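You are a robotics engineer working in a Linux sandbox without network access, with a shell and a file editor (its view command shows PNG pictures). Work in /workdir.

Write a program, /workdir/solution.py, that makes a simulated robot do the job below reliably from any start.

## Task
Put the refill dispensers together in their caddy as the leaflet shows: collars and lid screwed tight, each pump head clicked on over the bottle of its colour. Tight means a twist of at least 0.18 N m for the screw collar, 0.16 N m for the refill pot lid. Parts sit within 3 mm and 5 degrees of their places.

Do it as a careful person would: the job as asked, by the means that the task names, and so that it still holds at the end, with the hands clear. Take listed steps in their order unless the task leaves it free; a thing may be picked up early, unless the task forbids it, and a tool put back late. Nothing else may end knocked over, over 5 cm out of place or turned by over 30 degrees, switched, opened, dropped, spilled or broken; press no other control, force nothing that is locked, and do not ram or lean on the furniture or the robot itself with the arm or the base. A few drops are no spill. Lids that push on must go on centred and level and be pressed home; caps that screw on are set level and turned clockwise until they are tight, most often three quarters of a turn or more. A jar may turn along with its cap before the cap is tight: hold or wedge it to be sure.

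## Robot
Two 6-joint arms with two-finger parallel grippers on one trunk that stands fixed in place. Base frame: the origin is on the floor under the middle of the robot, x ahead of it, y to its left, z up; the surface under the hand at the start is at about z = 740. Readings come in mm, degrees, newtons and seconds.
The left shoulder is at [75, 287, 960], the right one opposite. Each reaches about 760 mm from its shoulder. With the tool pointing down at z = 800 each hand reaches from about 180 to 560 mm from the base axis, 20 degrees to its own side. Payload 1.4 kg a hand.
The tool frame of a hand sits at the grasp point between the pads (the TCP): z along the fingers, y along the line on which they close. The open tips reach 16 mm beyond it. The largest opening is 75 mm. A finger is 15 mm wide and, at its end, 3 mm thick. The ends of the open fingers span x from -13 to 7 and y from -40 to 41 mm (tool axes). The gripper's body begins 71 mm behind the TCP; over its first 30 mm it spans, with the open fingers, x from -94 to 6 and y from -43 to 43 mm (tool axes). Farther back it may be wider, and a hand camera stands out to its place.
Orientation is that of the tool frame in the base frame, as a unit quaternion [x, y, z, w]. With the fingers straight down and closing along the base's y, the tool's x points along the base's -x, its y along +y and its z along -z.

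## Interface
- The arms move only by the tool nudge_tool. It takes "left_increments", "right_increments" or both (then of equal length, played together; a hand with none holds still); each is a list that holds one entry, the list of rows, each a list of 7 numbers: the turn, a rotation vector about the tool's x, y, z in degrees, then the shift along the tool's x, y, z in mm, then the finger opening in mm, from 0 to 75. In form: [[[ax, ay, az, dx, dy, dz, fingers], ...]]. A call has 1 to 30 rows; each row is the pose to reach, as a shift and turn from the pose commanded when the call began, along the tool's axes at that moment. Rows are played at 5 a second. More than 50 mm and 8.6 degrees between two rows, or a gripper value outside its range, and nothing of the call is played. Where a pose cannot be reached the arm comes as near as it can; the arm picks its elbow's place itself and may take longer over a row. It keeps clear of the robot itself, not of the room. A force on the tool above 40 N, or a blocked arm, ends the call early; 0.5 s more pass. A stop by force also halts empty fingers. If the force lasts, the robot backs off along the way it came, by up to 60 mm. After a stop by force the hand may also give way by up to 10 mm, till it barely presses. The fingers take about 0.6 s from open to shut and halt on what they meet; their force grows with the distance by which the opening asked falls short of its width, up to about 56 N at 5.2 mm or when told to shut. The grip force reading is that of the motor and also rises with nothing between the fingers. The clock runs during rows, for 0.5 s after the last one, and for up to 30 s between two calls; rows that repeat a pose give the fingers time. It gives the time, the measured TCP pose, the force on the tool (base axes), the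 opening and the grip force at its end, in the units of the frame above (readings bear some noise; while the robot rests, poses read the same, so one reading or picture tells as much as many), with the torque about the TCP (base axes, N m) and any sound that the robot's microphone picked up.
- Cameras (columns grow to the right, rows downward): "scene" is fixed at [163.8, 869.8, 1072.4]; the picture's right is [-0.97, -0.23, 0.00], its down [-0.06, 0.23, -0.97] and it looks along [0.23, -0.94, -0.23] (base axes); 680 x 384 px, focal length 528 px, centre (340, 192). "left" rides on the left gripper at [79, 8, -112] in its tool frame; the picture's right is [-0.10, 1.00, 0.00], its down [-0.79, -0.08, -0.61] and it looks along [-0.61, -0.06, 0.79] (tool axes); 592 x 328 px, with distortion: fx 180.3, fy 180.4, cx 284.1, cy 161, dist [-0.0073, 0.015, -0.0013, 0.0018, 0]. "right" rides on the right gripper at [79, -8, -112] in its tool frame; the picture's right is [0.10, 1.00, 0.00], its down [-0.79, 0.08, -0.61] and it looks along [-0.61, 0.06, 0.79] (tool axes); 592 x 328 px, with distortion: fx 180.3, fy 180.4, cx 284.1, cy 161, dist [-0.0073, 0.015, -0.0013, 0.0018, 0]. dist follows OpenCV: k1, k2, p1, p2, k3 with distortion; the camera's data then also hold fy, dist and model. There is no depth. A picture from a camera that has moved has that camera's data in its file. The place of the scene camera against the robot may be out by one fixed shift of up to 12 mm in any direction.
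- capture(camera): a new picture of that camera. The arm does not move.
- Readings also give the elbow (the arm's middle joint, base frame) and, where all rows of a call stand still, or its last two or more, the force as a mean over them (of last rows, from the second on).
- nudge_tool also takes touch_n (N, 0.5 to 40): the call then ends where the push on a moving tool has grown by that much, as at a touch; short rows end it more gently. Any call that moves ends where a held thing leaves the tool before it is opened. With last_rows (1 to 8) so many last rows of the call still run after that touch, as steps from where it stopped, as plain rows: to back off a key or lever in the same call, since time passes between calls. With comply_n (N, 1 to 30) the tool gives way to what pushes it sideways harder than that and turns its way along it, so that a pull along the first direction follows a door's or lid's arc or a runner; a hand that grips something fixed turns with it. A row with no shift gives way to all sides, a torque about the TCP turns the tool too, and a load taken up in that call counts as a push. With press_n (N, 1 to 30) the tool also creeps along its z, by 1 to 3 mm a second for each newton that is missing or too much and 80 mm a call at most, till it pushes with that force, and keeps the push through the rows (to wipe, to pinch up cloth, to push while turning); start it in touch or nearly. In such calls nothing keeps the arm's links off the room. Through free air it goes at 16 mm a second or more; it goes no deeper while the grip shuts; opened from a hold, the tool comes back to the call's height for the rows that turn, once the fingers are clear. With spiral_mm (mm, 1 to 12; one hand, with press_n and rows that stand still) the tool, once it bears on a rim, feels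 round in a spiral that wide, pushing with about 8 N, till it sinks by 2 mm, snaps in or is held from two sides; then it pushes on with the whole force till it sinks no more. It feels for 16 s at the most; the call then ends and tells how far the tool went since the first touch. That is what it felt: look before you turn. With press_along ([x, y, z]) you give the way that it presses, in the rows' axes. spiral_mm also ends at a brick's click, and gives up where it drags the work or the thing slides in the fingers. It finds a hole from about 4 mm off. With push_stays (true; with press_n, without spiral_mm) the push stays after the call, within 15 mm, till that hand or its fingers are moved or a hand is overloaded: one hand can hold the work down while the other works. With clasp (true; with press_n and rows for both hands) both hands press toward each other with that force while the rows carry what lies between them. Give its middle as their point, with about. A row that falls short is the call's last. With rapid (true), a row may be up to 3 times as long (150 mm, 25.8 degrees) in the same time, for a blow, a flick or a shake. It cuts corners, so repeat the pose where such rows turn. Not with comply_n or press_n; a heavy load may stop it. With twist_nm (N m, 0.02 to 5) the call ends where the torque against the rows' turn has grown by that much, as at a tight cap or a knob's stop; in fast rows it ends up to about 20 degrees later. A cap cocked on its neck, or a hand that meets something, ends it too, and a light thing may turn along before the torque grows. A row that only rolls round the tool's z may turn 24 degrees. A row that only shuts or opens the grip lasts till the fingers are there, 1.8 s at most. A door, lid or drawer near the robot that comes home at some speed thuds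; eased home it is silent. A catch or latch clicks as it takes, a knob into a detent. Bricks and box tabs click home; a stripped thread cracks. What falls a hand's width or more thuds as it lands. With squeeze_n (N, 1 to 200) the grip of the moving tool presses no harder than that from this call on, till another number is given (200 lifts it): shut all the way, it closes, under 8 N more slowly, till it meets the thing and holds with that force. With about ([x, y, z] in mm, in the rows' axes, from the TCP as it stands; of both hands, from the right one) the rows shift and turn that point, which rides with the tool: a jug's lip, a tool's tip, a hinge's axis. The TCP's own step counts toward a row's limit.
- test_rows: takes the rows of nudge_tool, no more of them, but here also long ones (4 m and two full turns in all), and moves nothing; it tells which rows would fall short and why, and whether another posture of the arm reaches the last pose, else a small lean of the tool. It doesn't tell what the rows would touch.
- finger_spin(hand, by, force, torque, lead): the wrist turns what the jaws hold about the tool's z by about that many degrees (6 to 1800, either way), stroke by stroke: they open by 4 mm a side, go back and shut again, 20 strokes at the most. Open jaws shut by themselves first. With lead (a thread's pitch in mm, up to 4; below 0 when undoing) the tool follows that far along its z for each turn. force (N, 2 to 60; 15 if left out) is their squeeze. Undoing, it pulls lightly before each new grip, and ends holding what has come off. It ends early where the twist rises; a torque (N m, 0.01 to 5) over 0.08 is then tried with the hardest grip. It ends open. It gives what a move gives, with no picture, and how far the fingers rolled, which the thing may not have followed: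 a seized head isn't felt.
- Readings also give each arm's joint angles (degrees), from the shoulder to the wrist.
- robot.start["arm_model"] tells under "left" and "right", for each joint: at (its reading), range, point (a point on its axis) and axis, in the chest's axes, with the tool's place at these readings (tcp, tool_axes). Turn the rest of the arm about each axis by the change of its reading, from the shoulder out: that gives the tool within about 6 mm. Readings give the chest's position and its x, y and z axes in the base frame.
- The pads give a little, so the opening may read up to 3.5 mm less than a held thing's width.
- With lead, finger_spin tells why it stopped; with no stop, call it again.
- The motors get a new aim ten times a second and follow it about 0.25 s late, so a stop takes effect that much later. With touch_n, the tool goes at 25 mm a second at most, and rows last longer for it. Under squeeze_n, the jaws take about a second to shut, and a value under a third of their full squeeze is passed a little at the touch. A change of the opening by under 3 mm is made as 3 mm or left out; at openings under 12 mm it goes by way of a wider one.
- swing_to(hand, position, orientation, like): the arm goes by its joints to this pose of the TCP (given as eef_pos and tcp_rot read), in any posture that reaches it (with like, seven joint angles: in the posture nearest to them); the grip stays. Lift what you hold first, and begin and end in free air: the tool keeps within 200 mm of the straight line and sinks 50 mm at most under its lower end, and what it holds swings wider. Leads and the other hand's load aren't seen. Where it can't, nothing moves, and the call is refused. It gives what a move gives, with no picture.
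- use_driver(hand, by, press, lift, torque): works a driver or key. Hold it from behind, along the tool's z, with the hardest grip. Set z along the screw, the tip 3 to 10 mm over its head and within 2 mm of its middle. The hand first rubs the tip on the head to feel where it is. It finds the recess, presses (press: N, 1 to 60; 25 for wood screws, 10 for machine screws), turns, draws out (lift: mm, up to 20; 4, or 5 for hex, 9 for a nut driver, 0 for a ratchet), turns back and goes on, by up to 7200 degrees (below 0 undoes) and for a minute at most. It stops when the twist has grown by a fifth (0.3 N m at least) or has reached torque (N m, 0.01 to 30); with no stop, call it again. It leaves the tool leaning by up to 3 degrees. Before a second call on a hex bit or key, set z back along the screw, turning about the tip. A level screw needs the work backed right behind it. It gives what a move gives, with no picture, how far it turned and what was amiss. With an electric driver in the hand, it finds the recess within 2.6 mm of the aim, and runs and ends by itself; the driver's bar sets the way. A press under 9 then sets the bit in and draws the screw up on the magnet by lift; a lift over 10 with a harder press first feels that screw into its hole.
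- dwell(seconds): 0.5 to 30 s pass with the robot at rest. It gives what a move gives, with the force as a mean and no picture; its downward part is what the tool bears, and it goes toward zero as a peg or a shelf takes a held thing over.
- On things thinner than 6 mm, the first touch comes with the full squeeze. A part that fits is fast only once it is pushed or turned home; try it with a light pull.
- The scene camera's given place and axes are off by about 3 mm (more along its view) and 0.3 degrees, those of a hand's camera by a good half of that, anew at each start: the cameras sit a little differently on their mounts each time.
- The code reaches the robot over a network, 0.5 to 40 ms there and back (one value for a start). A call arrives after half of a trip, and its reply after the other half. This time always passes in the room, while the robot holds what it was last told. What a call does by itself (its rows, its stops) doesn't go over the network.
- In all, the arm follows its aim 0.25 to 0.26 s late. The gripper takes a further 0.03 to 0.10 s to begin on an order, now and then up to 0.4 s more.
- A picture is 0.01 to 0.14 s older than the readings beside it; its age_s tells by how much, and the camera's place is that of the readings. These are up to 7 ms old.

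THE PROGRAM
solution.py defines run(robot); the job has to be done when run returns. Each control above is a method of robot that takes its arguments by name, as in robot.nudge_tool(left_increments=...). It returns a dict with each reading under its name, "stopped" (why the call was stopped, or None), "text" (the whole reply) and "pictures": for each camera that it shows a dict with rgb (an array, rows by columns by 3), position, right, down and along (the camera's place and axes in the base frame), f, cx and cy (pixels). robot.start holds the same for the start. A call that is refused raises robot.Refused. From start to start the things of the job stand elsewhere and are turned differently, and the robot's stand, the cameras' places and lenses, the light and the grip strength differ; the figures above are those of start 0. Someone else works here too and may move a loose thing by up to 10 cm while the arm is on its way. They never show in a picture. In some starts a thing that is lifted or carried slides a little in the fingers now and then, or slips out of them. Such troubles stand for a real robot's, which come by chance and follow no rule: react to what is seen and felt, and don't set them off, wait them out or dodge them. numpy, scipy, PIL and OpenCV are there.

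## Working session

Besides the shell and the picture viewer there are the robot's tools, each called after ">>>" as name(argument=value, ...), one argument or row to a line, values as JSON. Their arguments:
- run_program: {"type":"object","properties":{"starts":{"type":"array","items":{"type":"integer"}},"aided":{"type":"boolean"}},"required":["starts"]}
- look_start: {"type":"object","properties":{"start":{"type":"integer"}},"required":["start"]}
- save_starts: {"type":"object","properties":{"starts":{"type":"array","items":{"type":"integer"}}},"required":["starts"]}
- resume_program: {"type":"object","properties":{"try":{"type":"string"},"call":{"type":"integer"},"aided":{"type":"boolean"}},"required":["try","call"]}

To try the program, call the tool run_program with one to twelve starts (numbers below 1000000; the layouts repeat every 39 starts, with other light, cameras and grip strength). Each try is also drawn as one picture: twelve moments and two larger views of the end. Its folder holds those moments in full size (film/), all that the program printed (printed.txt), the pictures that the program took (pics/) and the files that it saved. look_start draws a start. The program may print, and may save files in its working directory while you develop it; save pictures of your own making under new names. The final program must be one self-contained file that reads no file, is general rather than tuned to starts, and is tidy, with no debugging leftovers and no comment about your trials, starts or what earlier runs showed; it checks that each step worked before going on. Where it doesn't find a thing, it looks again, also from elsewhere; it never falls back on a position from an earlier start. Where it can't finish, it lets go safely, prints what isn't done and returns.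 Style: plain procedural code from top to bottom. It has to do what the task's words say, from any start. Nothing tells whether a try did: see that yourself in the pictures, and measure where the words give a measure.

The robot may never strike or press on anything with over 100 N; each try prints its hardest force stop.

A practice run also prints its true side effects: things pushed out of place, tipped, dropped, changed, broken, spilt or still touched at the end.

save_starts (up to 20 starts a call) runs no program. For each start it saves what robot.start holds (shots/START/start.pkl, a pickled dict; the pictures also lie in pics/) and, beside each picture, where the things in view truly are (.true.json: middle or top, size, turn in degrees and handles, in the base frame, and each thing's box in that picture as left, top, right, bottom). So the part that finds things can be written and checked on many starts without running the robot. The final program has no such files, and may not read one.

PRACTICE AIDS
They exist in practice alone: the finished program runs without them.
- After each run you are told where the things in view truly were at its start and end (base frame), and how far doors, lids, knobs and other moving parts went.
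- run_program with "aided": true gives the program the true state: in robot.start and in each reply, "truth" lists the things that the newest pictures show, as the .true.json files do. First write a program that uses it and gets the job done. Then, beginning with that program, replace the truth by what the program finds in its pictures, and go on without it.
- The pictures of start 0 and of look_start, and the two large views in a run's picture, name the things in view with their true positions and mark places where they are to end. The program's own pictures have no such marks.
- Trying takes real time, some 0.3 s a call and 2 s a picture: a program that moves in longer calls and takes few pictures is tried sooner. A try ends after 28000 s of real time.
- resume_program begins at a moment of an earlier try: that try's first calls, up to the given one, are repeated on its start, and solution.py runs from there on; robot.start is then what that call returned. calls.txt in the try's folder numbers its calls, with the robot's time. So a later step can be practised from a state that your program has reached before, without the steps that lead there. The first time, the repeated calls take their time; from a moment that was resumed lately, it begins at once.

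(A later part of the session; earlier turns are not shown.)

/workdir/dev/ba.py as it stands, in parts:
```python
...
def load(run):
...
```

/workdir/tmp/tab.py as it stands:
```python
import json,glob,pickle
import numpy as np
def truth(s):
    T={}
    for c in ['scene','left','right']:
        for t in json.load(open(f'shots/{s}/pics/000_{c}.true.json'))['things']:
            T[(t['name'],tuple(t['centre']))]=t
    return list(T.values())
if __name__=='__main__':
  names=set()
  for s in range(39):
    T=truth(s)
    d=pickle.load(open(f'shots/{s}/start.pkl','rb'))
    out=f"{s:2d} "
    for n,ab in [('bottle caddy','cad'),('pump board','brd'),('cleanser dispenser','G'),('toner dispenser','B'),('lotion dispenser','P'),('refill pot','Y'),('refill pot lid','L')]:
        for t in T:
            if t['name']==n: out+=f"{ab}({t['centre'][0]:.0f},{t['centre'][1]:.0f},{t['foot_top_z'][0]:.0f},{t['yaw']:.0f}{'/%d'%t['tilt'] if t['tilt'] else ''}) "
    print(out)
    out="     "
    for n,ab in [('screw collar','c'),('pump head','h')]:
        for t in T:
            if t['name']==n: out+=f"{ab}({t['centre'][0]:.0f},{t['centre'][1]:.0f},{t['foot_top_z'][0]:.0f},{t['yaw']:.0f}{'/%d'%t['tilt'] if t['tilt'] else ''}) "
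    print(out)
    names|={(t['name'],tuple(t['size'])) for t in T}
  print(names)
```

```bash
cd /workdir; cat src/20_shapes.py src/30_vision.py; cat dev/lab.py dev/base1.py dev/view.py
```

```text
# ---------------------------------------------------------------- shapes

def box(x, y, z0, z1, cx=0.0, cy=0.0):
    return False, np.array([cx - x, cy - y, z0], float), np.array([cx + x, cy + y, z1], float)


def drum(radius, z0, z1):
    return True, np.array([-radius, -radius, z0], float), np.array([radius, radius, z1], float)


POCKETS = (-93.0, -31.0, 31.0, 93.0)
POCKET_HALF = 20.55
POCKET_FLOOR = 4.0
CADDY_TOP = 30.0
RACK_Y, RACK_TOP = 65.0, 98.0
RACK_HOLES = (-70.0, 0.0, 70.0)

# Each thing's origin is the middle of its foot. The caddy's logo and a head's nozzle face -y.
SOLIDS = {
    "caddy": [box(128, 38, 0, CADDY_TOP)],
    "bottle": [box(20, 20, 0, 80), drum(11.5, 80, 94)],
    "pot": [box(20, 20, 0, 44), drum(18.5, 44, 56)],
    "lid": [drum(22, 0, 16)],
    "collar": [drum(15, 0, 17)],
    "head": [drum(9, 0, 18), box(3.3, 9, 11.5, 17.5, cy=-17)],
    "insert": [drum(2, 0, 64), drum(6, 64, 80), drum(11, 80, 82), drum(6, 82, 97), drum(3, 97, 109)],
    "tray": [box(110, 100, 0, 11)],
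    "rack": [box(115, 110, 0, 11), box(100, 13, 92, RACK_TOP, cy=RACK_Y),
             box(3, 13, 11, 92, -97, RACK_Y), box(3, 13, 11, 92, 97, RACK_Y)],
}


def line_edge(a, b, count):
    """Samples of an edge: a point and the edge's direction in each row."""
    a, b = np.array(a, float), np.array(b, float)
    along = np.linspace(0.1, 0.9, count)[:, None]
    return np.c_[a + along * (b - a), np.tile(unit(b - a), (count, 1))]


def ring_edge(radius, z, count):
    a = np.arange(count) * 2 * np.pi / count
    c, s = np.cos(a), np.sin(a)
    return np.c_[radius * c, radius * s, np.full(count, float(z)), -s, c, np.zeros(count)]


def frame_edge(x, y, z, gap, cx=0.0):
    corners = [(cx - x, -y, z), (cx + x, -y, z), (cx + x, y, z), (cx - x, y, z)]
    return np.vstack([line_edge(corners[i - 1], corners[i], int((x if i % 2 else y) * 2 / gap)) for i in range(4)])


def flank_edges(radius, z0, z1, eye, count):
    """The two sides of a drum as the eye sees them."""
    spread = np.degrees(np.arccos(min(1.0, radius / max(np.hypot(*eye[:2]), 1e-6))))
    feet = [radius * heading(bearing(eye) + s * spread) for s in (-1, 1)]
    return np.vstack([line_edge(p + UP * z0, p + UP * z1, count) for p in feet])


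def outline(kind, eye):
    """The edges that show of a thing from an eye given in its own frame."""
    if kind == "caddy":
        edges = [frame_edge(POCKET_HALF, POCKET_HALF, CADDY_TOP, 6, cx) for cx in POCKETS]
        edges += [frame_edge(128, 38, CADDY_TOP, 9)]
    edges = np.vstack(edges)
    return edges[~is_hidden(eye, edges[:, :3], kind, -0.4)]


def is_hidden(eye, points, kind, grow):
    """Which points a thing, grown by a margin, hides from the eye; all in the thing's frame."""
    ray = points - eye
    ray = np.where(np.abs(ray) < 1e-9, 1e-9, ray)
    hidden = np.zeros(len(points), bool)
    for is_round, low, high in SOLIDS[kind]:
        t0, t1 = (low - grow - eye) / ray, (high + grow - eye) / ray
        near, far = np.minimum(t0, t1).max(1), np.maximum(t0, t1).min(1)
        if is_round:
            a, b = (ray[:, :2] ** 2).sum(1), ray[:, :2] @ eye[:2]
            root = np.sqrt(np.maximum(b * b - a * (eye[:2] @ eye[:2] - (high[0] + grow) ** 2), 0))
            near, far = np.maximum(near, (-b - root) / a), np.minimum(far, (-b + root) / a)
        hidden |= (near < far) & (near < 1) & (far > 0)
    return hidden


def finger_corners(side, opening):
    """Two convex pieces of a finger in the tool frame: its tip and its root."""
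    def level(z, front, thick):
        return [(x, side * (opening / 2 + t), z) for x, t in ((7, 0), (7, thick), (front, 0), (front, 3))]
    return (np.array(level(16, -6, 3) + level(-20, -42, 11)),
            np.array(level(-20, -42, 11) + level(-48, -74, 19) + level(-62, -94, 24) + level(-70, -94, 24)))


# ---------------------------------------------------------------- pictures

def camera_pose(view):
    hand = view.hand
    return forward(hand, view.q + S.zero[hand]) @ S.mount[hand]


def project(lens, camera, points):
    """The pixels of points for a camera at that pose; what lies behind it lands outside the picture."""
    local = (points - camera[:3, 3]) @ camera[:3, :3]
    depth = np.maximum(local[..., 2], 1.0)
    x, y = local[..., 0] / depth, local[..., 1] / depth
    r2 = np.minimum(x * x + y * y, 5.0)
    k1, k2, p1, p2 = lens["dist"][:4]
    gain = 1 + r2 * (k1 + k2 * r2)
    u = x * gain + 2 * p1 * x * y + p2 * (r2 + 2 * x * x)
    v = y * gain + 2 * p2 * x * y + p1 * (r2 + 2 * y * y)
    return np.stack([lens["f"] * u + lens["cx"], lens["fy"] * v + lens["cy"]], -1) - 0.5


def free_of_gripper(hand, lens, opening):
    """The part of a hand's picture that its own gripper leaves free."""
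    mask = np.full(lens["rgb"].shape[:2], 255, np.uint8)
    s, half = SIDE[hand], opening / 2
    pieces = [*finger_corners(1, opening), *finger_corners(-1, opening),
              np.array(list(itertools.product((-90, 4), (-44, 44), (-72, -100)))),
              np.array(list(itertools.product((-75, -14), (-32, 32), (-100, -150)))),
              np.array(list(itertools.product((-26, 5), (s * (half - 31), s * (half + 20)), (-59, -72))))]
    for corners in pieces:
        pixels = project(lens, S.mount[hand], corners)
        cv2.fillConvexPoly(mask, cv2.convexHull(np.round(pixels).astype(np.int32)), 0)
    return cv2.erode(mask, np.ones((7, 7), np.uint8), borderValue=0)


def make_view(hand, lens, q, opening):
    view = SimpleNamespace(hand=hand, lens=lens, q=q, image=lens["rgb"].astype(np.float32),
                           free=free_of_gripper(hand, lens, opening))
    view.camera = camera_pose(view)
    return view


def sample(image, pixels, method=cv2.INTER_LINEAR):
    grid = pixels.astype(np.float32).reshape(-1, pixels.shape[-2], 2)
    values = cv2.remap(image, grid, None, method)
    return values.reshape(pixels.shape[:-1] + image.shape[2:])


def top_view(view, z, xs, ys):
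    """The picture laid on a level plane, rows along x and columns along y, and where it is valid."""
    grid = np.stack(np.broadcast_arrays(xs[:, None], ys[None, :], float(z)), -1)
    pixels = project(view.lens, view.camera, grid)
    steep = unit(view.camera[:3, 3] - grid)[..., 2] > 0.3
    return sample(view.image, pixels), (sample(view.free, pixels) == 255) & steep


def visible_edges(view, thing, T, others):
    """Edge samples of a thing at pose T that the view shows: local points, pixels and normals."""
    eye = view.camera[:3, 3]
    edges = outline(thing.kind, apply(inverse(T), eye))
    points = apply(T, edges[:, :3])
    pixels = project(view.lens, view.camera, points)
    along = unit(project(view.lens, view.camera, points + edges[:, 3:] @ T[:3, :3].T) - pixels)
    seen = sample(view.free, pixels) == 255
    for other in others:
        into = inverse(other.T)
        seen &= ~is_hidden(apply(into, eye), apply(into, points), other.kind, other.halo)
    return edges[seen, :3], pixels[seen], np.c_[-along[seen, 1], along[seen, 0]]


def nearest_edges(image, pixels, normals, reach):
    """How far along each normal the picture has an edge, and how strong it is."""
    steps = np.arange(-reach - 1, reach + 1.01, 0.5)
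    across = pixels[:, None] + steps[None, :, None] * normals[:, None]
    along = np.c_[normals[:, 1], -normals[:, 0]][:, None]
    profile = sum(sample(image, across + k * along, cv2.INTER_CUBIC) for k in (-1, 0, 1)) / 3
    slope = np.linalg.norm(profile[:, 3:] - profile[:, :-3], axis=2)
    places = (steps[3:] + steps[:-3]) / 2
    is_peak = (slope[:, 1:-1] >= slope[:, :-2]) & (slope[:, 1:-1] > slope[:, 2:])
    merit = is_peak * np.sqrt(slope[:, 1:-1]) * np.exp(-0.5 * (places[1:-1] / (0.8 * reach)) ** 2)
    row, k = np.arange(len(pixels)), merit.argmax(1) + 1
    a, b, c = slope[row, k - 1], slope[row, k], slope[row, k + 1]
    offset = places[k] + 0.5 * np.clip(0.5 * (a - c) / np.minimum(a - 2 * b + c, -1e-6), -0.5, 0.5)
    return offset, b * (merit.max(1) > 0)


def fit_edges(thing, T, views, spread, reaches=(3, 2, 2), others=(), prior=None):
    """Moves pose T till the thing's edges lie on those of the views; spread limits each freedom."""
    prior = T if prior is None else prior
    stiffness = np.diag(1 / np.asarray(spread, float) ** 2)
    for reach in reaches:
        slopes, misses, weights = [np.zeros((0, 6))], [np.zeros(0)], [np.zeros(0)]
        for view in views:
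            points, pixels, normals = visible_edges(view, thing, T, others)
            if len(points):
                offset, strength = nearest_edges(view.image, pixels, normals, reach)
                nudged = np.array([apply(moved(T, 0.01 * e), points) for e in np.eye(6)])
                slopes.append(100 * ((project(view.lens, view.camera, nudged) - pixels) * normals).sum(2).T)
                misses.append(offset)
                weights.append(np.clip(strength / 22, 0, 1) ** 2)
        A, miss, weight = np.vstack(slopes), np.concatenate(misses), np.concatenate(weights)
        step, pull = np.zeros(6), stiffness @ difference(prior, T)
        for scale in (reach / 2, reach / 3, reach / 5, reach / 5):
            w = weight / (1 + ((miss - A @ step) / scale) ** 2) / 0.5 ** 2
            information = A.T @ (A * w[:, None])
            step = np.linalg.solve(information + stiffness, A.T @ (w * miss) + pull)
        T = moved(T, step)
    agree = (np.abs(miss - A @ step) < 0.8) * np.sqrt(weight)
    return SimpleNamespace(T=T, information=information, count=len(miss), match=agree.sum() / max(len(miss), 1))


def caddy_guesses(view):
    """Level poses at which the view shows something like the row of dark pockets, best first."""
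    step = 2.5
    xs, ys = np.arange(130, 720, step), np.arange(-400, 480, step)
    image, valid = top_view(view, TABLE + CADDY_TOP, xs, ys)
    wooden = cv2.blur((image[..., 0] > 1.2 * image[..., 2]).astype(np.float32), (3, 3)) > 0.8
    light = cv2.GaussianBlur(np.log(image.mean(2) + 8), (0, 0), 1.0)
    slope = np.stack(np.gradient(light), -1)
    slope *= (cv2.erode((valid & wooden).astype(np.uint8), np.ones((3, 3), np.uint8))
              / (np.linalg.norm(slope, axis=2) + 0.06))[..., None]
    rims = np.vstack([frame_edge(POCKET_HALF, POCKET_HALF, 0, 2.5, cx) for cx in POCKETS])
    guesses = []
    for yaw in range(0, 180, 4):
        R = rot_z(yaw)
        cells = np.round(rims[:, :3] @ R.T / step).astype(int) + 48
        outward = np.cross(rims[:, 3:], UP) @ R.T
        score = 0
        for axis in range(2):
            kernel = np.zeros((97, 97), np.float32)
            np.add.at(kernel, (cells[:, 0], cells[:, 1]), outward[:, axis] / len(rims))
            score = score + cv2.filter2D(slope[..., axis], -1, kernel, borderType=cv2.BORDER_CONSTANT)
        for _ in range(3):
            i, j = np.unravel_index(score.argmax(), score.shape)
            guesses.append((score[i, j], pose([xs[i], ys[j], TABLE], R)))
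            score[max(i - 10, 0):i + 11, max(j - 10, 0):j + 11] = 0
    guesses.sort(key=lambda guess: -guess[0])
    return guesses[:6]


import glob, pickle, sys, time, os, json
for f in sorted(glob.glob('/workdir/src/*.py')): exec(compile(open(f).read(),f,'exec'))
sys.path.insert(0,'/workdir/dev')
from view import *
np.set_printoptions(precision=2, suppress=True, linewidth=200)
def T_of(p,q): return pose(p,Rotation.from_quat(q).as_matrix())
def camT(p):
    R=np.array([p['right'],p['down'],p['along']]).T; U,_,V=np.linalg.svd(R); return pose(p['position'],U@V)
def overlay(view,items,k=3,crop=None,others=()):
    im=cv2.resize(view.lens['rgb'],None,fx=k,fy=k,interpolation=cv2.INTER_CUBIC)
    cs,_=cv2.findContours(cv2.resize(view.free,None,fx=k,fy=k,interpolation=cv2.INTER_NEAREST),cv2.RETR_LIST,cv2.CHAIN_APPROX_NONE); cv2.drawContours(im,cs,-1,(0,0,255),1)
    allp=[]
    for th,T in items:
        P,uv,n=visible_edges(view,th,T,[o for o in others if o is not th])
        if not len(P): continue
        d,s=nearest_edges(view.image,uv,n,2); allp.append(uv)
        for a,e,q in zip(uv,d,s): cv2.circle(im,tuple(np.round((a+.5)*k-.5).astype(int)),1 if k<5 else 2,(0,255,0) if abs(e)<.6 and q>10 else (255,0,0),-1)
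    if crop and allp:
        uv=np.vstack(allp); lo=np.maximum(uv.min(0)-crop,0)*k; hi=(uv.max(0)+crop)*k; im=im[int(lo[1]):int(hi[1]),int(lo[0]):int(hi[0])]
    return np.ascontiguousarray(im[::-1,::-1])
def truths(st,L):
    TR={}
    for l in [st]+L:
        for t in l.get('truth',[]): TR[t['name'],tuple(t['centre'])]=t
    return list(TR.values())
LOG=[]
class S: pass
def init(robot):
    S.robot=robot; S.r=robot.start
    S.cmd={h:T_of(S.r[h+'_eef_pos'],S.r[h+'_tcp_rot']) for h in('left','right')}
    S.w={h:75 for h in('left','right')}
def meas(h): return T_of(S.r[h+'_eef_pos'],S.r[h+'_tcp_rot'])
def qm(h): return np.delete(S.r[h+'_joint angles'],2)
def row(A,B,w):
    D=np.linalg.inv(A)@B
    return [*map(float,Rot.from_matrix(D[:3,:3]).as_rotvec(degrees=True)),*map(float,D[:3,3]),float(w)]
def rec(tag,r,**k):
    LOG.append(dict(tag=tag,cmd={h:S.cmd[h].copy() for h in S.cmd},**{a:b for a,b in r.items()},**k))
def play(h,Ts,w=None,tag='',**kw):
    if w is not None: S.w[h]=w
    for i in range(0,len(Ts),30):
        P=Ts[i:i+30]
        r=S.robot.nudge_tool(**{h+'_increments':[[row(S.cmd[h],T,S.w[h]) for T in P]]},**kw)
        S.r=r; S.cmd[h]=P[-1].copy()
        if r['stopped']: S.cmd[h]=meas(h); print(r['stopped'])
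        if 'out of reach' in r['text']: print([x for x in r['text'].split('\n') if 'reach' in x])
        rec(tag,r,hand=h)
    return r
def line(A,B,step=35,astep=7):
    rv=Rot.from_matrix(A[:3,:3].T@B[:3,:3]).as_rotvec(degrees=True); d=B[:3,3]-A[:3,3]
    n=int(max(1,np.ceil(np.linalg.norm(d)/step),np.ceil(np.linalg.norm(rv)/astep)))
    return [pose(A[:3,3]+d*k/n,A[:3,:3]@Rot.from_rotvec(rv*k/n,degrees=True).as_matrix()) for k in range(1,n+1)]
def go(h,B,w=None,step=35,hold=1,tag='',**kw):
    P=line(S.cmd[h],B,step)
    assert min(margin(h,T) for T in P)>0,('unreachable',B[:3,3])
    return play(h,P+[B]*hold,w,tag,**kw)
def cap(c,tag=''):
    r=S.robot.capture(camera=c); rec(tag,{**S.r,**r},cam=c); return r['pictures'][c]
def save():
    pickle.dump((S.robot.start,LOG),open('log.pkl','wb'))
from PIL import Image, ImageDraw
def sheet(items,out,cols=3,size=(600,600),gamma=0.75):
    M=Image.new('RGB',(size[0]*cols,size[1]*((len(items)+cols-1)//cols)))
    for i,it in enumerate(items):
        im=Image.open(it[0]).convert('RGB') if isinstance(it[0],str) else Image.fromarray(it[0])
        if len(it)>2 and it[2]: im=im.rotate(180)
        if it[1]: im=im.crop(it[1])
        k=min(size[0]/im.width,size[1]/im.height); im=im.resize((int(im.width*k),int(im.height*k)),Image.BICUBIC)
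        im=im.point(lambda v:int(255*(v/255)**gamma))
        if len(it)>3: ImageDraw.Draw(im).text((4,4),str(it[3]),fill=(255,255,0))
        M.paste(im,(size[0]*(i%cols),size[1]*(i//cols)))
    M.save(out)
```

View /workdir/start0/pics/000_scene.png

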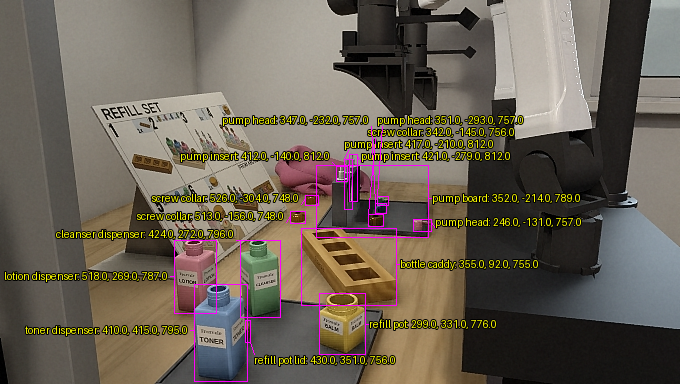

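```bash
cd /workdir; python3 tmp/tab.py | head -60; ls shots/0 shots/0/pics; cat shots/0/pics/000_scene.true.json | head -c 5000
```

```text
 0 cad(355,92,740,122) brd(352,-214,740,-86) G(424,272,748,-136/2) B(410,415,748,-90) P(518,269,740,-94) Y(299,331,748,-112) L(430,351,748,-168) 
     c(342,-145,748,-86) c(526,-304,740,-88) c(513,-156,740,-93) h(351,-293,748,-136) h(347,-232,748,159) h(246,-131,748,-86) 
 1 cad(431,27,740,-43) G(597,172,740,-46) B(503,345,748,-12) P(627,336,740,25) Y(511,270,748,66) L(431,300,748,-47) 
     c(470,-167,748,-64) c(620,-348,740,56) c(608,-213,740,-77) h(444,-244,748,-36) h(380,-299,748,-101) h(409,-153,748,-100) 
 2 cad(420,30,740,-161) G(444,173,748,-123) B(452,295,748,29) P(570,224,740,-70) Y(370,290,748,-90) L(376,216,748,-73) 
     c(410,-235,748,-90) c(413,-281,748,-10) c(572,-331,740,-74) h(358,-253,748,95) h(433,-386,748,-110) h(308,-422,740,-143) 
 3 cad(406,44,740,10) G(505,281,748,166/2) B(437,420,748,-109) P(478,357,748,-80) Y(383,381,748,-80) L(412,321,748,-107) 
     c(410,-135,748,-90) c(567,-296,740,175) c(397,-297,748,79) h(531,-217,740,-94) h(338,-210,748,-162) h(303,-91,740,82) 
 4 cad(429,3,740,-148) brd(415,-255,740,-90) G(460,235,748,-90) B(460,365,748,-90) P(561,307,740,66) Y(370,340,748,-90) L(539,170,740,52) 
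     c(342,-197,748,33) c(434,-275,748,146) c(574,-233,740,-174) h(346,-255,748,-90) h(323,-387,740,17) 
 5 cad(443,62,740,-95) G(460,285,748,-90) B(460,415,748,-90) P(571,306,740,39) Y(389,383,748,100) L(541,226,740,-99) 
     c(410,-135,748,-90) c(435,-201,748,-96) c(423,-284,748,42) h(375,-203,748,147) h(347,-275,748,-90) h(303,-174,740,61) 
 6 cad(471,-49,740,-161) brd(463,-296,740,-89) G(616,164,740,87) B(488,334,748,-94) P(522,215,748,-144) Y(420,290,748,-90) L(431,220,748,-41) 
     c(417,-217,748,-28) c(385,-379,748,0) c(457,-345,748,32) h(438,-296,748,-61) h(619,-314,740,57) h(366,-285,748,-138) 
 7 cad(371,-110,740,-171) G(410,135,748,-90) B(429,283,748,-95) P(521,236,740,141) Y(320,240,748,-90) L(310,143,748,163) 
     c(308,-249,748,-2) c(516,-405,740,-37) c(519,-329,740,-53) h(293,-388,748,-53) h(509,-465,740,126) h(265,-255,748,-166) 
 8 cad(440,-71,740,-81) brd(362,-358,740,-91) G(507,227,740,-50) B(378,278,748,6) P(524,155,740,-118) Y(345,213,748,-118) L(324,129,748,56) 
     c(334,-279,748,-31) c(362,-394,748,76) h(294,-357,748,-91) h(382,-332,748,-115) h(274,-268,748,42) 
 9 cad(361,-5,740,-5) brd(362,-254,740,-95) G(369,214,748,65) B(367,353,748,-178) P(290,241,748,-79) Y(504,175,740,159) L(495,311,740,94) 
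     c(327,-187,748,5) c(523,-325,740,-6) c(351,-324,748,-95) h(304,-277,748,-96) h(380,-270,748,74) h(272,-203,748,-58) 
10 cad(464,-113,740,14) brd(465,-355,740,-90) G(508,120,748,-94) B(510,265,748,-90) P(614,145,740,1) Y(420,240,748,-90) L(420,160,748,-90) 
     c(460,-285,748,-90) c(460,-355,748,-90) c(619,-371,740,129) h(381,-356,748,-145) h(463,-406,748,23) h(375,-283,748,172) 
11 cad(396,42,740,-155) brd(415,-205,740,-90) G(537,223,740,-15) B(460,415,748,-90) P(564,366,740,-177) Y(370,390,748,-90) L(438,304,748,111) 
     c(410,-135,748,-90) c(410,-205,748,-90) c(352,-299,748,137) h(561,-301,740,-1) h(342,-219,748,-70) h(294,-211,740,-173) 
12 cad(414,81,740,76) brd(365,-205,740,-90) G(522,359,740,134) B(410,415,748,-90) P(422,323,748,127) Y(307,337,748,176) L(343,277,748,79) 
     c(360,-135,748,-90) c(359,-299,748,30) c(300,-171,748,37) h(516,-291,740,-68) h(336,-239,748,-172) h(306,-122,748,-81) 
13 cad(421,-12,740,52) G(560,244,740,-139) B(460,315,748,-90) P(372,184,748,-144) Y(345,290,748,-114/1) L(445,169,748,-46) 
     c(377,-225,748,-1) c(577,-348,740,-79) c(412,-285,748,7) h(343,-353,748,43) h(563,-278,740,120) h(329,-239,748,175) 
14 cad(420,107,740,138) G(549,410,740,-66) B(460,465,748,-90) P(557,304,740,89) Y(369,407,748,128) L(367,325,748,79) 
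     c(346,-93,748,129) c(570,-124,740,-89) c(410,-176,748,6) h(436,-125,748,-78) h(347,-225,748,-90) h(376,-275,740,-175) 
15 cad(401,36,740,-16) brd(415,-255,740,-90) G(355,243,748,-102) B(460,365,748,-90) P(572,338,740,-150) Y(341,325,748,-92) L(401,320,748,-92) 
     c(429,-174,748,-36) c(339,-347,748,79) c(428,-248,748,75) h(398,-333,748,146) h(561,-354,740,144/180) h(377,-187,748,24) 
16 cad(432,40,740,149) brd(415,-205,740,-90) G(441,281,748,95) B(460,415,748,-90) P(361,323,748,161) Y(370,390,748,-90) L(563,299,740,-74) 
     c(410,-135,748,-90) c(435,-185,748,1) c(420,-259,748,-121) h(554,-194,740,-11) h(336,-260,748,-112) h(267,-195,734,-103/90) 
17 cad(445,-93,740,-93) brd(465,-355,740,-90) G(510,135,748,-90) B(510,265,748,-90) P(501,189,748,5) Y(618,143,740,-145) L(410,168,748,54) 
     c(590,-486,740,2) c(610,-376,740,-154) c(460,-425,748,-90) h(450,-371,748,116) h(392,-410,748,-152) h(382,-323,748,178) 
18 cad(458,9,740,-26) G(474,212,748,41) B(527,295,748,35/2) P(595,287,740,-129) Y(594,161,740,-125) L(388,254,748,79) 
     c(477,-189,748,31) c(619,-308,740,45) c(447,-344,748,13) h(395,-299,748,-105) h(377,-346,748,-104) h(518,-423,740,150) 
19 cad(447,84,740,-3) G(510,285,748,-90) B(510,415,748,-90) P(510,350,748,-90) Y(450,294,748,-80) L(621,357,740,-82) 
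     c(449,-143,748,-87) c(448,-242,748,-57) c(604,-246,740,-162) h(396,-242,748,-4) h(422,-312,748,47) h(490,-79,740,-100) 
20 cad(359,68,740,-24) brd(365,-255,740,-90) G(409,249,748,-89) B(357,377,748,-131) P(520,339,740,140) Y(491,214,740,163) L(341,303,748,176) 
     c(360,-185,748,-90) c(378,-243,748,60) c(524,-249,740,-7) h(297,-255,748,-90) h(334,-326,748,-152) h(297,-185,748,-90) 
21 cad(350,92,740,165) brd(355,-214,740,-86) G(339,269,748,-93) B(385,427,748,70) P(493,309,740,-110) Y(320,390,748,-90) L(323,333,748,-173) 
     c(344,-144,748,-86) c(352,-195,748,-2) c(506,-302,740,-150) h(308,-315,748,15) h(374,-273,748,-40) h(281,-84,740,33) 
22 cad(396,5,740,-35) brd(415,-305,740,-90) G(477,191,748,-90) B(460,315,748,-90) P(460,250,748,-90) Y(563,273,740,13) L(372,182,748,119) 
     c(410,-235,748,-90) c(569,-266,740,167) c(421,-348,748,176) h(335,-279,748,176) h(347,-375,748,-90) h(391,-179,740,-91) 
23 cad(476,42,740,23) brd(465,-205,740,-90) G(501,290,748,23) B(512,429,748,-90) P(576,220,740,-137) Y(408,349,748,118) L(589,388,740,49) 
     c(484,-139,748,-49) c(460,-205,748,-90) c(467,-300,748,-127) h(396,-205,748,-90) h(628,-289,740,82) h(396,-135,748,-90) 
24 cad(411,-67,740,124) G(436,154,748,-6) B(445,283,748,100) P(554,215,740,97) Y(370,240,748,-90) L(363,117,748,155) 
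     c(423,-273,748,171) c(352,-371,748,10) c(420,-434,748,-179) h(560,-364,740,-15) h(346,-425,748,-90) h(476,-226,740,120) 
25 cad(449,114,740,-165) brd(465,-205,740,-90) G(609,347,740,163) B(510,415,748,-90) P(618,284,740,-81) Y(395,355,748,-97) L(439,277,748,-62) 
     c(460,-135,748,-90) c(609,-190,740,-85) c(479,-251,748,87) h(405,-283,748,-113) h(423,-73,740,145) 
26 cad(470,69,740,-26) G(526,265,748,-99) B(470,415,748,144) P(471,259,748,174) Y(434,345,748,-22) L(410,282,748,-85) 
     c(460,-135,748,-90) c(624,-180,740,-145) h(385,-192,748,-9) h(430,-232,748,-138) h(503,-353,734,6/90) 
27 cad(477,-48,740,172) brd(465,-305,740,-90) G(624,274,740,-107) B(525,318,748,-91) P(527,224,748,9) Y(418,277,748,171) L(433,182,748,-22) 
     c(460,-235,748,-90) c(429,-285,748,-176) c(384,-397,748,-45) h(413,-342,748,-132) h(496,-184,740,38) 
28 cad(453,1,740,-156) G(510,235,748,-90) B(510,365,748,-90) P(607,175,740,176) Y(420,340,748,-90) L(403,225,748,127) 
     c(485,-160,748,40) c(472,-229,748,95) c(621,-329,740,-139) h(390,-313,748,138) h(626,-219,740,162) h(559,-122,740,-167) 
29 cad(351,-33,740,-132) G(510,247,740,38) B(410,315,748,-90) P(380,243,748,-170) Y(320,290,748,-90) L(307,192,748,-17) 
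     c(296,-221,748,101) c(522,-390,740,-4) c(337,-291,748,-119) h(519,-321,740,175) h(349,-384,748,-112) h(238,-363,740,-73) 
shots/0:
pics
start.pkl

shots/0/pics:
000_left.json
000_left.png
000_left.true.json
000_right.json
000_right.png
000_right.true.json
000_scene.json
000_scene.png
000_scene.true.json
{"time_s": 0.0, "things": [{"name": "bottle caddy", "centre": [355.0, 92.0, 755.0], "size": [256.0, 76.0, 30.0], "yaw": 122.0, "tilt": 0, "foot_top_z": [740.0, 770.0], "box": [301, 228, 396, 305]}, {"name": "cleanser dispenser", "centre": [424.0, 272.0, 796.0], "size": [40.0, 40.0, 94.0], "yaw": -136.0, "tilt": 2, "foot_top_z": [748.0, 843.0], "box": [240, 240, 280, 317]}, {"name": "pump insert", "centre": [412.0, -140.0, 812.0], "size": [22.0, 22.0, 109.0], "yaw": -86.0, "tilt": 0, "foot_top_z": [758.0, 867.0], "box": [336, 166, 347, 181]}, {"name": "toner dispenser", "centre": [410.0, 415.0, 795.0], "size": [40.0, 40.0, 94.0], "yaw": -90.0, "tilt": 0, "foot_top_z": [748.0, 842.0], "box": [194, 284, 247, 381]}, {"name": "pump insert", "centre": [417.0, -210.0, 812.0], "size": [22.0, 22.0, 109.0], "yaw": -86.0, "tilt": 0, "foot_top_z": [758.0, 867.0], "box": [344, 159, 352, 209]}, {"name": "lotion dispenser", "centre": [518.0, 269.0, 787.0], "size": [40.0, 40.0, 94.0], "yaw": -94.0, "tilt": 0, "foot_top_z": [740.0, 834.0], "box": [174, 240, 216, 313]}, {"name": "pump insert", "centre": [421.0, -279.0, 812.0], "size": [22.0, 22.0, 109.0], "yaw": -86.0, "tilt": 0, "foot_top_z": [758.0, 867.0], "box": [349, 154, 357, 201]}, {"name": "refill pot", "centre": [299.0, 331.0, 776.0], "size": [40.0, 40.0, 56.0], "yaw": -112.0, "tilt": 0, "foot_top_z": [748.0, 804.0], "box": [319, 293, 365, 354]}, {"name": "screw collar", "centre": [342.0, -145.0, 756.0], "size": [31.0, 29.0,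 17.0], "yaw": -86.0, "tilt": 0, "foot_top_z": [748.0, 765.0], "box": [368, 214, 383, 226]}, {"name": "pump head", "centre": [351.0, -293.0, 757.0], "size": [18.0, 35.0, 18.0], "yaw": -136.0, "tilt": 0, "foot_top_z": [748.0, 766.0], "box": [377, 196, 388, 205]}, {"name": "screw collar", "centre": [526.0, -304.0, 748.0], "size": [31.0, 29.0, 17.0], "yaw": -88.0, "tilt": 0, "foot_top_z": [740.0, 757.0], "box": [305, 195, 318, 205]}, {"name": "pump head", "centre": [347.0, -232.0, 757.0], "size": [18.0, 35.0, 18.0], "yaw": 159.0, "tilt": 0, "foot_top_z": [748.0, 766.0], "box": [375, 203, 386, 213]}, {"name": "screw collar", "centre": [513.0, -156.0, 748.0], "size": [31.0, 29.0, 17.0], "yaw": -93.0, "tilt": 0, "foot_top_z": [740.0, 757.0], "box": [290, 211, 305, 223]}, {"name": "pump head", "centre": [246.0, -131.0, 757.0], "size": [18.0, 35.0, 18.0], "yaw": -86.0, "tilt": 0, "foot_top_z": [748.0, 766.0], "box": [413, 219, 431, 231]}, {"name": "refill pot lid", "centre": [430.0, 351.0, 756.0], "size": [44.0, 44.0, 16.0], "yaw": -168.0, "tilt": 0, "foot_top_z": [748.0, 764.0], "box": [245, 320, 250, 342]}, {"name": "pump board", "centre": [352.0, -214.0, 789.0], "size": [230.0, 220.0, 98.0], "yaw": -86.0, "tilt": 0, "foot_top_z": [740.0, 838.0], "box": [316, 165, 428, 237]}]}Exception ignored on flushing sys.stdout:
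BrokenPipeError: [Errno 32] Broken pipe
```

```bash
cd /workdir; export OMP_NUM_THREADS=1; cat > tmp/a.py <<'E'
exec(open('dev/lab.py').read())
st,L=pickle.load(open('runs/005_start5/log.pkl','rb'))
l=[x for x in L if 'cam' not in x][5]
for k,v in l.items():
    if k not in('truth','pictures','cmd'): print(k,repr(v))
c=[x for x in L if 'cam' in x][5]
print({k:v for k,v in c['pictures'][c['cam']].items() if k!='rgb'})
print(st.keys())
E
python3 tmp/a.py; cat dev/gt.py; ls runs; cat solution.py | tail -40
```

```text
tag 'big'
stopped None
text "time: 16.8\nleft_eef_pos: [268.3, 193.7, 945.5]\nleft_tcp_rot: [0.503, 0.85, -0.006, 0.154]\nleft_wrist_force: [1.2, 0.1, 1.5]\nleft_ft_torque: [0.03, 0.02, -0.03]\nleft_width: 75.0\nleft_gripper_force: 0.1\nleft_joint angles: [32.1, -16.3, 0.0, 126.2, 52.4, 89.8, -29.1]\nleft_elbow: [14.0, 329.1, 1213.0]\nright_eef_pos: [259.0, -440.8, 989.5]\nright_tcp_rot: [0.0, 1.0, 0.001, -0.005]\nright_wrist_force: [0.5, -1.4, 1.1]\nright_ft_torque: [0.02, 0.07, 0.01]\nright_width: 75.0\nright_gripper_force: 0.1\nright_joint angles: [-30.0, 2.4, 0.0, 100.1, 78.1, 90.2, -30.0]\nright_elbow: [86.9, -315.0, 1224.0]\nleft joints allow a turn about the tool's z of: [90.0, -160.0]\nchest position: [0.1, 0.1, 960.0]\nchest axes: [[1.0, 0.0, 0.0], [0.0, 1.0, 0.0], [0.0, 0.0, 1.0]]"
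time 16.8
left_eef_pos [268.3, 193.7, 945.5]
left_tcp_rot [0.503, 0.85, -0.006, 0.154]
left_wrist_force [1.2, 0.1, 1.5]
left_ft_torque [0.03, 0.02, -0.03]
left_width 75.0
left_gripper_force 0.1
left_joint angles [32.1, -16.3, 0.0, 126.2, 52.4, 89.8, -29.1]
left_elbow [14.0, 329.1, 1213.0]
right_eef_pos [259.0, -440.8, 989.5]
right_tcp_rot [0.0, 1.0, 0.001, -0.005]
right_wrist_force [0.5, -1.4, 1.1]
right_ft_torque [0.02, 0.07, 0.01]
right_width 75.0
right_gripper_force 0.1
right_joint angles [-30.0, 2.4, 0.0, 100.1, 78.1, 90.2, -30.0]
right_elbow [86.9, -315.0, 1224.0]
left joints allow a turn about the tool's z of [90.0, -160.0]
chest position [0.1, 0.1, 960.0]
chest axes [[1.0, 0.0, 0.0], [0.0, 1.0, 0.0], [0.0, 0.0, 1.0]]
hand 'left'
{'position': array([ 210.2,  282.5, 1032.3]), 'right': array([0.9 , 0.41, 0.17]), 'down': array([ 0.13, -0.61,  0.78]), 'along': array([ 0.42, -0.68, -0.6 ]), 'f': 180.3, 'cx': 284.1, 'cy': 161.0, 'fy': 180.4, 'dist': array([-0.01,  0.01, -0.  ,  0.  ,  0.  ]), 'model': 'radial', 'age_s': 0.028}
dict_keys(['stopped', 'text', 'time', 'left_eef_pos', 'left_tcp_rot', 'left_wrist_force', 'left_ft_torque', 'left_width', 'left_gripper_force', 'left_joint angles', 'left_elbow', 'right_eef_pos', 'right_tcp_rot', 'right_wrist_force', 'right_ft_torque', 'right_width', 'right_gripper_force', 'right_joint angles', 'right_elbow', 'chest position', 'chest axes', 'truth', 'pictures', 'arm_model'])
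exec(open('/workdir/dev/eng0.py').read())
run=sys.argv[1]
st,V,X,ci,pi,N,good=pickle.load(open(f'/workdir/tmp/ba_{run}.pkl','rb'))
_,L=pickle.load(open(f'/workdir/runs/{run}/log.pkl','rb'))
TR={}
for l in L:
    for t in l.get('truth',[]): TR[t['name'],tuple(t['centre'])]=t
def tr(n): return [t for t in TR.values() if t['name']==n]
M={h:gmask(V,h) for h in SIDE}
g=np.r_[[[*tr(n)[0]['centre'][:2],tr(n)[0]['yaw']] for n in('bottle caddy','bottle board','pump board')]].ravel()
g=np.r_[g,20.6,20.6,62,128,38,109.5,99.5,114.5,109.5].astype(float); g0=g.copy()
def world(g):
    T=planar(g[:3]); E=[np.vstack([rect(c*g[11],0,g[9],g[10],30,7,7) for c in(-1.5,-.5,.5,1.5)]+[rect(0,0,g[12],g[13],30,30,9)])]
    out=[np.c_[xf(T,E[0][:,:3]),E[0][:,3:]@T[:3,:3].T]]
    for x,hx,hy in((g[3:6],g[14],g[15]),(g[6:9],g[16],g[17])):
        T=planar(x); e=rect(0,0,hx,hy,11,25,25); out.append(np.c_[xf(T,e[:,:3]),e[:,3:]@T[:3,:3].T])
    return np.vstack(out)
boxes=[]
for t in TR.values():
    if 'dispenser' in t['name'] or 'pot' in t['name'] or 'collar' in t['name'] or 'head' in t['name']:
        s=np.array(t['size'])/2+2; boxes.append((pose(t['centre'],rz(t['yaw'])),-s,s))
boxes+=[(planar(g[6:9]),[-102,48,0],[102,82,128]),(planar(g[:3]),[-127,-37,0],[127,37,29])]
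HC={}
for h in SIDE:
    A=np.array([np.linalg.inv(v['tool'])@v['T'] for v in V if v['h']==h]); HC[h]=pose(A[:,:3,3].mean(0),Rot.from_matrix(A[:,:3,:3]).mean().as_matrix())
def qfine(v):
    q=v['q'].copy(); T=v['T']@np.linalg.inv(HC[v['h']])
    Tq=fk(v['h'],q); e=np.r_[v['tool'][:3,3]-Tq[:3,3],Rot.from_matrix(v['T'][:3,:3]@HC[v['h']][:3,:3].T@Tq[:3,:3].T).as_rotvec(degrees=True)]
    W=np.array([1/.06]*3+[1/.02]*3); J=jac(v['h'],q)*W[:,None]
    return q+np.linalg.solve(J.T@J+np.eye(6)/.03**2,J.T@(W*e))
par={}
for v in V: v['img']=v['p']['rgb'].astype(np.float32); v['qq']=qfine(v); v['e']=np.zeros(6)
for h in SIDE:
    W=[v for v in V if v['h']==h and v['nobs']>60]
    def res(x):
        o=[]
        for v in W:
            T=fk(h,v['qq']+x)@HC[h]; o.append(np.r_[(v['Tb'][:3,3]-T[:3,3])*.3,5*Rot.from_matrix(v['Tb'][:3,:3]@T[:3,:3].T).as_rotvec(degrees=True)])
        return np.ravel(o)
    par[h]=np.r_[least_squares(res,np.full(6,.5),loss='soft_l1').x,np.zeros(6)]
def cam(v,x): return fk(v['h'],v['qq']+x[:6])@HC[v['h']]@d6(x[6:])
nc=len(V); n0=nc*6
for it,(Lr,se) in enumerate([(8,.02),(8,.02),(6,.02),(6,.05),(5,.1),(4,.2),(3,.3),(2.5,.3),(2,.3),(2,.3),(2,.3)]):
    E=world(g); H=np.zeros((n0+24+len(g),)*2); b=np.zeros(len(H)); allr=[]
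    dE=[(world(g+np.eye(len(g))[k]*.01)-E)[:,:3] for k in range(len(g))]
    for i,v in enumerate(V):
        x=par[v['h']]+np.r_[v['e'],np.zeros(6)]
        C=v['C']=cam(v,x); uv=proj(v['p'],C,E[:,:3]); t=proj(v['p'],C,E[:,:3]+E[:,3:])-uv; t/=np.linalg.norm(t,axis=1)[:,None]+1e-9; n=np.c_[-t[:,1],t[:,0]]
        ok=(uv[:,0]>6)&(uv[:,0]<585)&(uv[:,1]>6)&(uv[:,1]<321)&((E[:,:3]-C[:3,3])@C[:3,2]>40)&~hidden(C[:3,3],E[:,:3],boxes)
        ok[ok]&=M[v['h']][uv[ok,1].astype(int),uv[ok,0].astype(int)]==0
        for sl,y in((slice(-200,-100),g[3:6]),(slice(-100,None),g[6:9])):
            o=np.cross(E[sl,3:],[0,0,1]); o*=np.sign(((E[sl,:3]-planar(y)[:3,3])*o).sum(1))[:,None]
            ok[sl]&=((C[:3,3]-E[sl,:3])*o).sum(1)<-5
        H[i*6:i*6+6,i*6:i*6+6]+=np.eye(6)/se**2; b[i*6:i*6+6]-=v['e']/se**2; v['n']=ok.sum()
        if ok.sum()<5: v['sd']=np.ones(6)*9; continue
        P=E[ok,:3]; uv=uv[ok]; n=n[ok]; d,s=measure(v['img'],uv,n,Lr)
        w=np.clip(s/25,0,1)**2/(1+(d/(Lr/5))**2)/.5**2
        J=[((proj(v['p'],cam(v,x+np.eye(12)[k]*.01),P)-uv)*n).sum(1)/.01 for k in range(12)]
        J=np.array(J[:6]+J+[((proj(v['p'],C,P+e[ok])-uv)*n).sum(1)/.01 for e in dE]).T
        k=n0+12*(v['h']=='right'); idx=np.r_[i*6:i*6+6,k:k+12,n0+24:len(H)]; H[np.ix_(idx,idx)]+=J.T@(J*w[:,None]); b[idx]+=J.T@(w*d); allr.append(d[s>15])
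        v['sd']=np.sqrt(np.diag(np.linalg.inv(H[i*6:i*6+6,i*6:i*6+6]))); v['dbg']=(uv,n,d,s); v['Hq']=(J.T@(J*w[:,None]))[:6,:6]
    pw=np.r_[np.tile([.1]*6+[1]*3+[40]*3,2),np.array([10,10,3,3,3,1,3,3,1,1,1,100,3,3,1,1,1,1])*(30 if it>4 else 3000)]
    H[n0:,n0:]+=np.diag(pw); b[n0:]+=pw*np.r_[-par['left'],-par['right'],g0-g]
    dx=np.linalg.solve(H,b); g+=dx[n0+24:]; par['left']+=dx[n0:n0+12]; par['right']+=dx[n0+12:n0+24]
    for i,v in enumerate(V): v['e']+=dx[i*6:i*6+6]
    allr=np.concatenate(allr)
print(run,g,np.median(abs(allr))*1.48)
for h in SIDE:
    W=[v for v in V if v['h']==h and v['n']>120]; e=np.array([v['e'] for v in W]); dq=np.sign([v['dq'] for v in W]); q=np.array([v['qq'] for v in W])
    print(h,len(W),par[h],'\n  e sd',e.std(0),'post sd',np.median([v['sd'] for v in W],0),'backlash',(e*dq).mean(0))
    D=np.array([np.r_[v['C'][:3,3]-cam(v,par[h])[:3,3],Rot.from_matrix(v['C'][:3,:3]@cam(v,par[h])[:3,:3].T).as_rotvec(degrees=True)] for v in W]); print('  cam resid',D.std(0))
    D=np.array([fk(h,v['qq']+par[h][:6]+v['e'])[:3,3]-fk(h,v['qq']+par[h][:6])[:3,3] for v in W]); print('  tcp resid',D.std(0))
    D=np.array([fk(h,v['qq']+par[h][:6]+v['e'])[:3,3]-fk(h,v['qq'])[:3,3] for v in W]); print('  tcp raw',D.mean(0),D.std(0))
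for v in V: v.pop('img')
pickle.dump((st,V,g,par,HC),open(f'/workdir/tmp/gt_{run}.pkl','wb'))
003_start5
004_start5
005_start3
005_start5
005_start7
006_start7
        if r['stopped']: S.cmd[h]=meas(h); print(r['stopped'])
        if 'out of reach' in r['text']: print([x for x in r['text'].split('\n') if 'reach' in x])
        rec(tag,r,hand=h)
    return r
def line(A,B,step=35,astep=7):
    rv=Rot.from_matrix(A[:3,:3].T@B[:3,:3]).as_rotvec(degrees=True); d=B[:3,3]-A[:3,3]
    n=int(max(1,np.ceil(np.linalg.norm(d)/step),np.ceil(np.linalg.norm(rv)/astep)))
    return [pose(A[:3,3]+d*k/n,A[:3,:3]@Rot.from_rotvec(rv*k/n,degrees=True).as_matrix()) for k in range(1,n+1)]
def go(h,B,w=None,step=35,hold=1,tag='',**kw):
    P=line(S.cmd[h],B,step)
    assert min(margin(h,T) for T in P)>0,('unreachable',B[:3,3])
    return play(h,P+[B]*hold,w,tag,**kw)
def cap(c,tag=''):
    r=S.robot.capture(camera=c); rec(tag,{**S.r,**r},cam=c); return r['pictures'][c]
def save():
    pickle.dump((S.robot.start,LOG),open('log.pkl','wb'))
def run(robot):
    init(robot)
    h='left'
    T=pose([380,100,900],down(-20,15))
    go(h,T,hold=3); q0=ik(h,T)
    print('start',qm(h)-q0)
    for sg in (np.array([1,1,1,1,1,1]),):
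      for k in list(range(1,9))+list(range(7,-9,-1))+list(range(-7,1)):
        q=q0+sg*k*.1; r=play(h,[fk(h,q)]*2); print(k,qm(h)-q0,meas(h)[:3,3]-T[:3,3],r['left_wrist_force'],r['left_ft_torque'])
    for rep in range(4):
        go(h,pose([380+40*np.cos(rep*2),100+40*np.sin(rep*2),930],down(-20+10*np.sin(rep*3),15)))
        go(h,T,hold=1); a=meas(h)[:3,3]-T[:3,3]; b=qm(h)-q0
        play(h,[fk(h,q0+x) for x in (.6,.6,-.5,-.5,.4,.4,-.3,-.3,.2,.2,-.1,0,0)]); print('dither',a,b,meas(h)[:3,3]-T[:3,3],qm(h)-q0)
    for rep in range(3):
        go(h,pose([380+40*np.cos(rep*2),100+40*np.sin(rep*2),930],down(-20+10*np.sin(rep*3),15)))
        go(h,pose([380,100,920],T[:3,:3])); o=[]
        for z in (910,905,900,895,890):
            B=pose([380,100,z],T[:3,:3]); go(h,B,step=2.5); o.append(meas(h)[:3,3]-B[:3,3])
        print('descend',np.array(o).ravel(),qm(h)-ik(h,B))
    r=robot.dwell(seconds=5); S.r=r; print(meas(h)[:3,3]-B[:3,3])
    go(h,pose([350,100,950],down(0,0)))
    for w in (75,50,40,30,20,10,0):
        r=play(h,[S.cmd[h]]*4,w=w); cap(h); print(w,r['left_width'],r['left_gripper_force'])
    save()
```

```bash
cd /workdir; head -60 runs/006_start7/printed.txt; cat runs/006_start7/calls.txt | head -8
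```

```text
start [-0.22 -0.03 -0.13  0.64 -0.69 -0.32]
1 [-0.22 -0.03 -0.03  0.24 -0.69 -0.22] [-1.5  0.4  0. ] [0.3, 0.3, -0.1] [-0.02, 0.02, -0.04]
2 [-0.02 -0.03  0.07  0.24 -0.49 -0.22] [-2.   0.  -0.4] [-0.2, 0.0, 1.2] [0.01, 0.05, -0.01]
3 [ 0.38 -0.03  0.47  0.24  0.01  0.28] [-4.1 -0.4 -2. ] [1.2, 0.8, 0.3] [0.0, 0.06, 0.0]
4 [ 0.28  0.07  0.67  0.44 -0.09  0.28] [-5.9  1.  -3.9] [-2.7, 1.7, -0.7] [-0.01, -0.02, -0.01]
5 [0.48 0.07 0.97 0.34 0.11 0.18] [-6.9  1.1 -4.6] [0.4, 0.9, 0.7] [-0.04, 0.01, -0.02]
6 [0.48 0.07 1.07 0.34 0.11 0.28] [-7.4  1.1 -5. ] [1.2, 0.7, 0.7] [-0.05, 0.02, -0.04]
7 [0.48 0.17 1.07 0.64 0.31 0.48] [-9.   2.5 -6.5] [-0.9, 0.7, 0.2] [-0.04, -0.02, -0.02]
8 [0.68 0.27 1.07 0.64 0.51 0.58] [-9.4  1.9 -7.1] [-1.0, 1.5, 0.2] [-0.02, 0.03, -0.05]
7 [0.68 0.37 0.97 0.64 0.51 0.58] [-9.   1.8 -7. ] [-1.0, 1.3, -0.1] [0.0, 0.0, 0.03]
6 [0.58 0.57 0.77 0.74 0.51 0.58] [-7.8  1.6 -7. ] [-2.4, 0.8, 0.1] [0.0, -0.01, -0.01]
5 [0.48 0.47 0.97 0.24 0.51 0.68] [-6.8  1.9 -7. ] [-6.2, 2.7, -2.3] [-0.06, -0.1, -0.09]
4 [0.48 0.37 0.47 0.54 0.51 0.58] [-5.9  0.7 -5.1] [-0.6, -0.2, -0.2] [-0.01, -0.02, 0.05]
3 [0.48 0.37 0.57 0.24 0.41 0.58] [-4.9  0.4 -4.8] [0.5, -0.6, 0.5] [-0.02, 0.02, 0.01]
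2 [0.48 0.37 0.17 0.44 0.41 0.58] [-3.8 -0.2 -3.3] [-2.0, 0.5, -1.3] [0.03, -0.02, 0.03]
1 [ 0.38  0.37 -0.03  0.24  0.41  0.58] [-1.8 -0.9 -1.9] [0.5, -0.8, 0.2] [0.05, -0.01, 0.06]
0 [ 0.38  0.37 -0.03  0.34  0.41  0.58] [-1.9 -0.7 -1.9] [0.1, 0.1, -0.7] [0.01, -0.03, 0.02]
-1 [-0.02  0.07  0.07 -0.06 -0.09 -0.12] [-0.1  0.2 -0.4] [0.1, -0.4, -0.3] [0.03, -0.01, 0.02]
-2 [-0.02 -0.03 -0.03  0.04 -0.09 -0.12] [ 0.4 -0.1  0.2] [0.3, -0.2, -2.0] [0.02, -0.01, 0.04]
-3 [-0.12  0.07 -0.03 -0.06  0.01 -0.12] [ 0.8 -0.1  0.1] [0.8, -1.2, -1.3] [0.0, 0.0, 0.0]
-4 [-0.22  0.07 -0.33 -0.16 -0.39 -0.12] [ 2.7 -0.7  1.6] [0.3, -0.2, -1.6] [0.0, 0.0, 0.04]
-5 [-0.32 -0.13 -0.63 -0.46 -0.29 -0.12] [ 5.5 -1.4  3.8] [2.7, -2.7, 0.3] [0.02, 0.04, 0.0]
-6 [-0.52 -0.43 -0.53 -0.46 -0.39 -0.62] [ 5.7 -0.5  5.2] [-4.8, 1.7, -1.6] [0.03, 0.0, 0.11]
-7 [-0.42 -0.43 -0.83 -0.46 -0.39 -0.62] [ 6.8 -1.3  6.5] [-1.1, 0.8, -1.1] [-0.01, -0.02, 0.06]
-8 [-0.52 -0.43 -0.83 -0.56 -0.49 -0.62] [ 7.3 -1.5  7.1] [-0.6, -0.1, -2.0] [0.05, -0.01, -0.04]
-7 [-0.52 -0.53 -0.53 -0.86 -0.49 -0.62] [ 6.9 -1.6  6.2] [1.1, -1.8, 0.9] [0.03, -0.01, 0.0]
-6 [-0.42 -0.53 -0.53 -0.76 -0.39 -0.62] [ 6.4 -2.   6.2] [0.7, -0.6, -0.3] [0.0, -0.04, -0.03]
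-5 [-0.42 -0.53 -0.63 -0.56 -0.49 -0.62] [ 5.9 -1.3  6. ] [-1.0, 0.3, 0.3] [0.01, -0.02, -0.01]
-4 [-0.22 -0.53 -0.23 -0.56 -0.39 -0.52] [ 4.1 -1.7  4.6] [-1.6, 2.4, -2.9] [-0.14, -0.04, -0.16]
-3 [-0.32 -0.43 -0.23 -0.16 -0.49 -0.52] [ 2.5 -0.1  3.6] [-1.0, 1.0, -0.3] [-0.03, -0.02, -0.02]
-2 [-0.22 -0.43 -0.23 -0.16 -0.49 -0.52] [ 2.3 -0.3  3.6] [1.9, -0.1, 0.2] [0.0, 0.04, -0.03]
-1 [-0.22 -0.43  0.47 -0.36 -0.49 -0.52] [0.1 0.8 0.7] [1.7, -0.7, 0.0] [0.01, 0.03, -0.04]
0 [-0.02 -0.43  0.37 -0.16 -0.19 -0.12] [-0.9  0.2  0.8] [-1.3, 1.1, -0.1] [-0.04, 0.0, -0.02]
dither [ 2.6 -0.5  0. ] [-0.32  0.77 -1.13  0.64 -0.49 -0.52] [-1.2  0.1 -1.1] [ 0.08  0.17 -0.03  0.14  0.01 -0.02]
dither [-2.1  1.3 -0.6] [-0.02 -0.03  0.17  0.44 -0.09 -0.12] [-0.6  0.  -1. ] [ 0.08 -0.03  0.17 -0.06  0.01 -0.22]
dither [-1.3 -0.2  3. ] [ 0.18 -0.63  0.17  0.14  0.21  0.18] [ 0.5 -0.1  1.4] [-0.12  0.17 -0.53  0.44 -0.19 -0.02]
dither [ 1.2 -1.3 -0.4] [-0.02  0.77 -0.83  0.54 -0.09  0.08] [ 0.1 -0.3 -0.3] [-0.02  0.17 -0.23  0.24 -0.19 -0.12]
descend [-2.2 -0.7  0.7 -1.3 -0.9  2.  -0.9 -0.8  3.4 -0.2 -1.4  3.7 -0.9 -1.3  4. ] [ 0.08 -0.31 -0.48  0.77 -0.29  0.08]
descend [-0.6 -0.5  3.6 -0.8 -1.   3.2 -1.5 -0.3  2.6 -0.9 -0.9  3.  -0.9 -0.7  2.7] [ 0.08 -0.51  0.12  0.07 -0.29  0.08]
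descend [-1.1  1.3  3.2 -1.   1.1  3.5 -0.2  1.   2.8  0.8  0.6  3.6 -0.5  0.7  2.9] [ 0.08 -0.41 -0.08  0.47  0.21 -0.02]
[-0.6  0.9  2.9]
75 74.9 0.1
50 49.9 0.2
40 40.0 0.1
30 29.9 0.1
20 20.0 0.1
10 9.9 0.1
0 0.0 40.6
1 3.0 s nudge_tool
2 3.9 s nudge_tool
3 4.8 s nudge_tool
4 5.8 s nudge_tool
5 6.7 s nudge_tool
6 7.7 s nudge_tool
7 8.6 s nudge_tool
8 9.6 s nudge_tool
```

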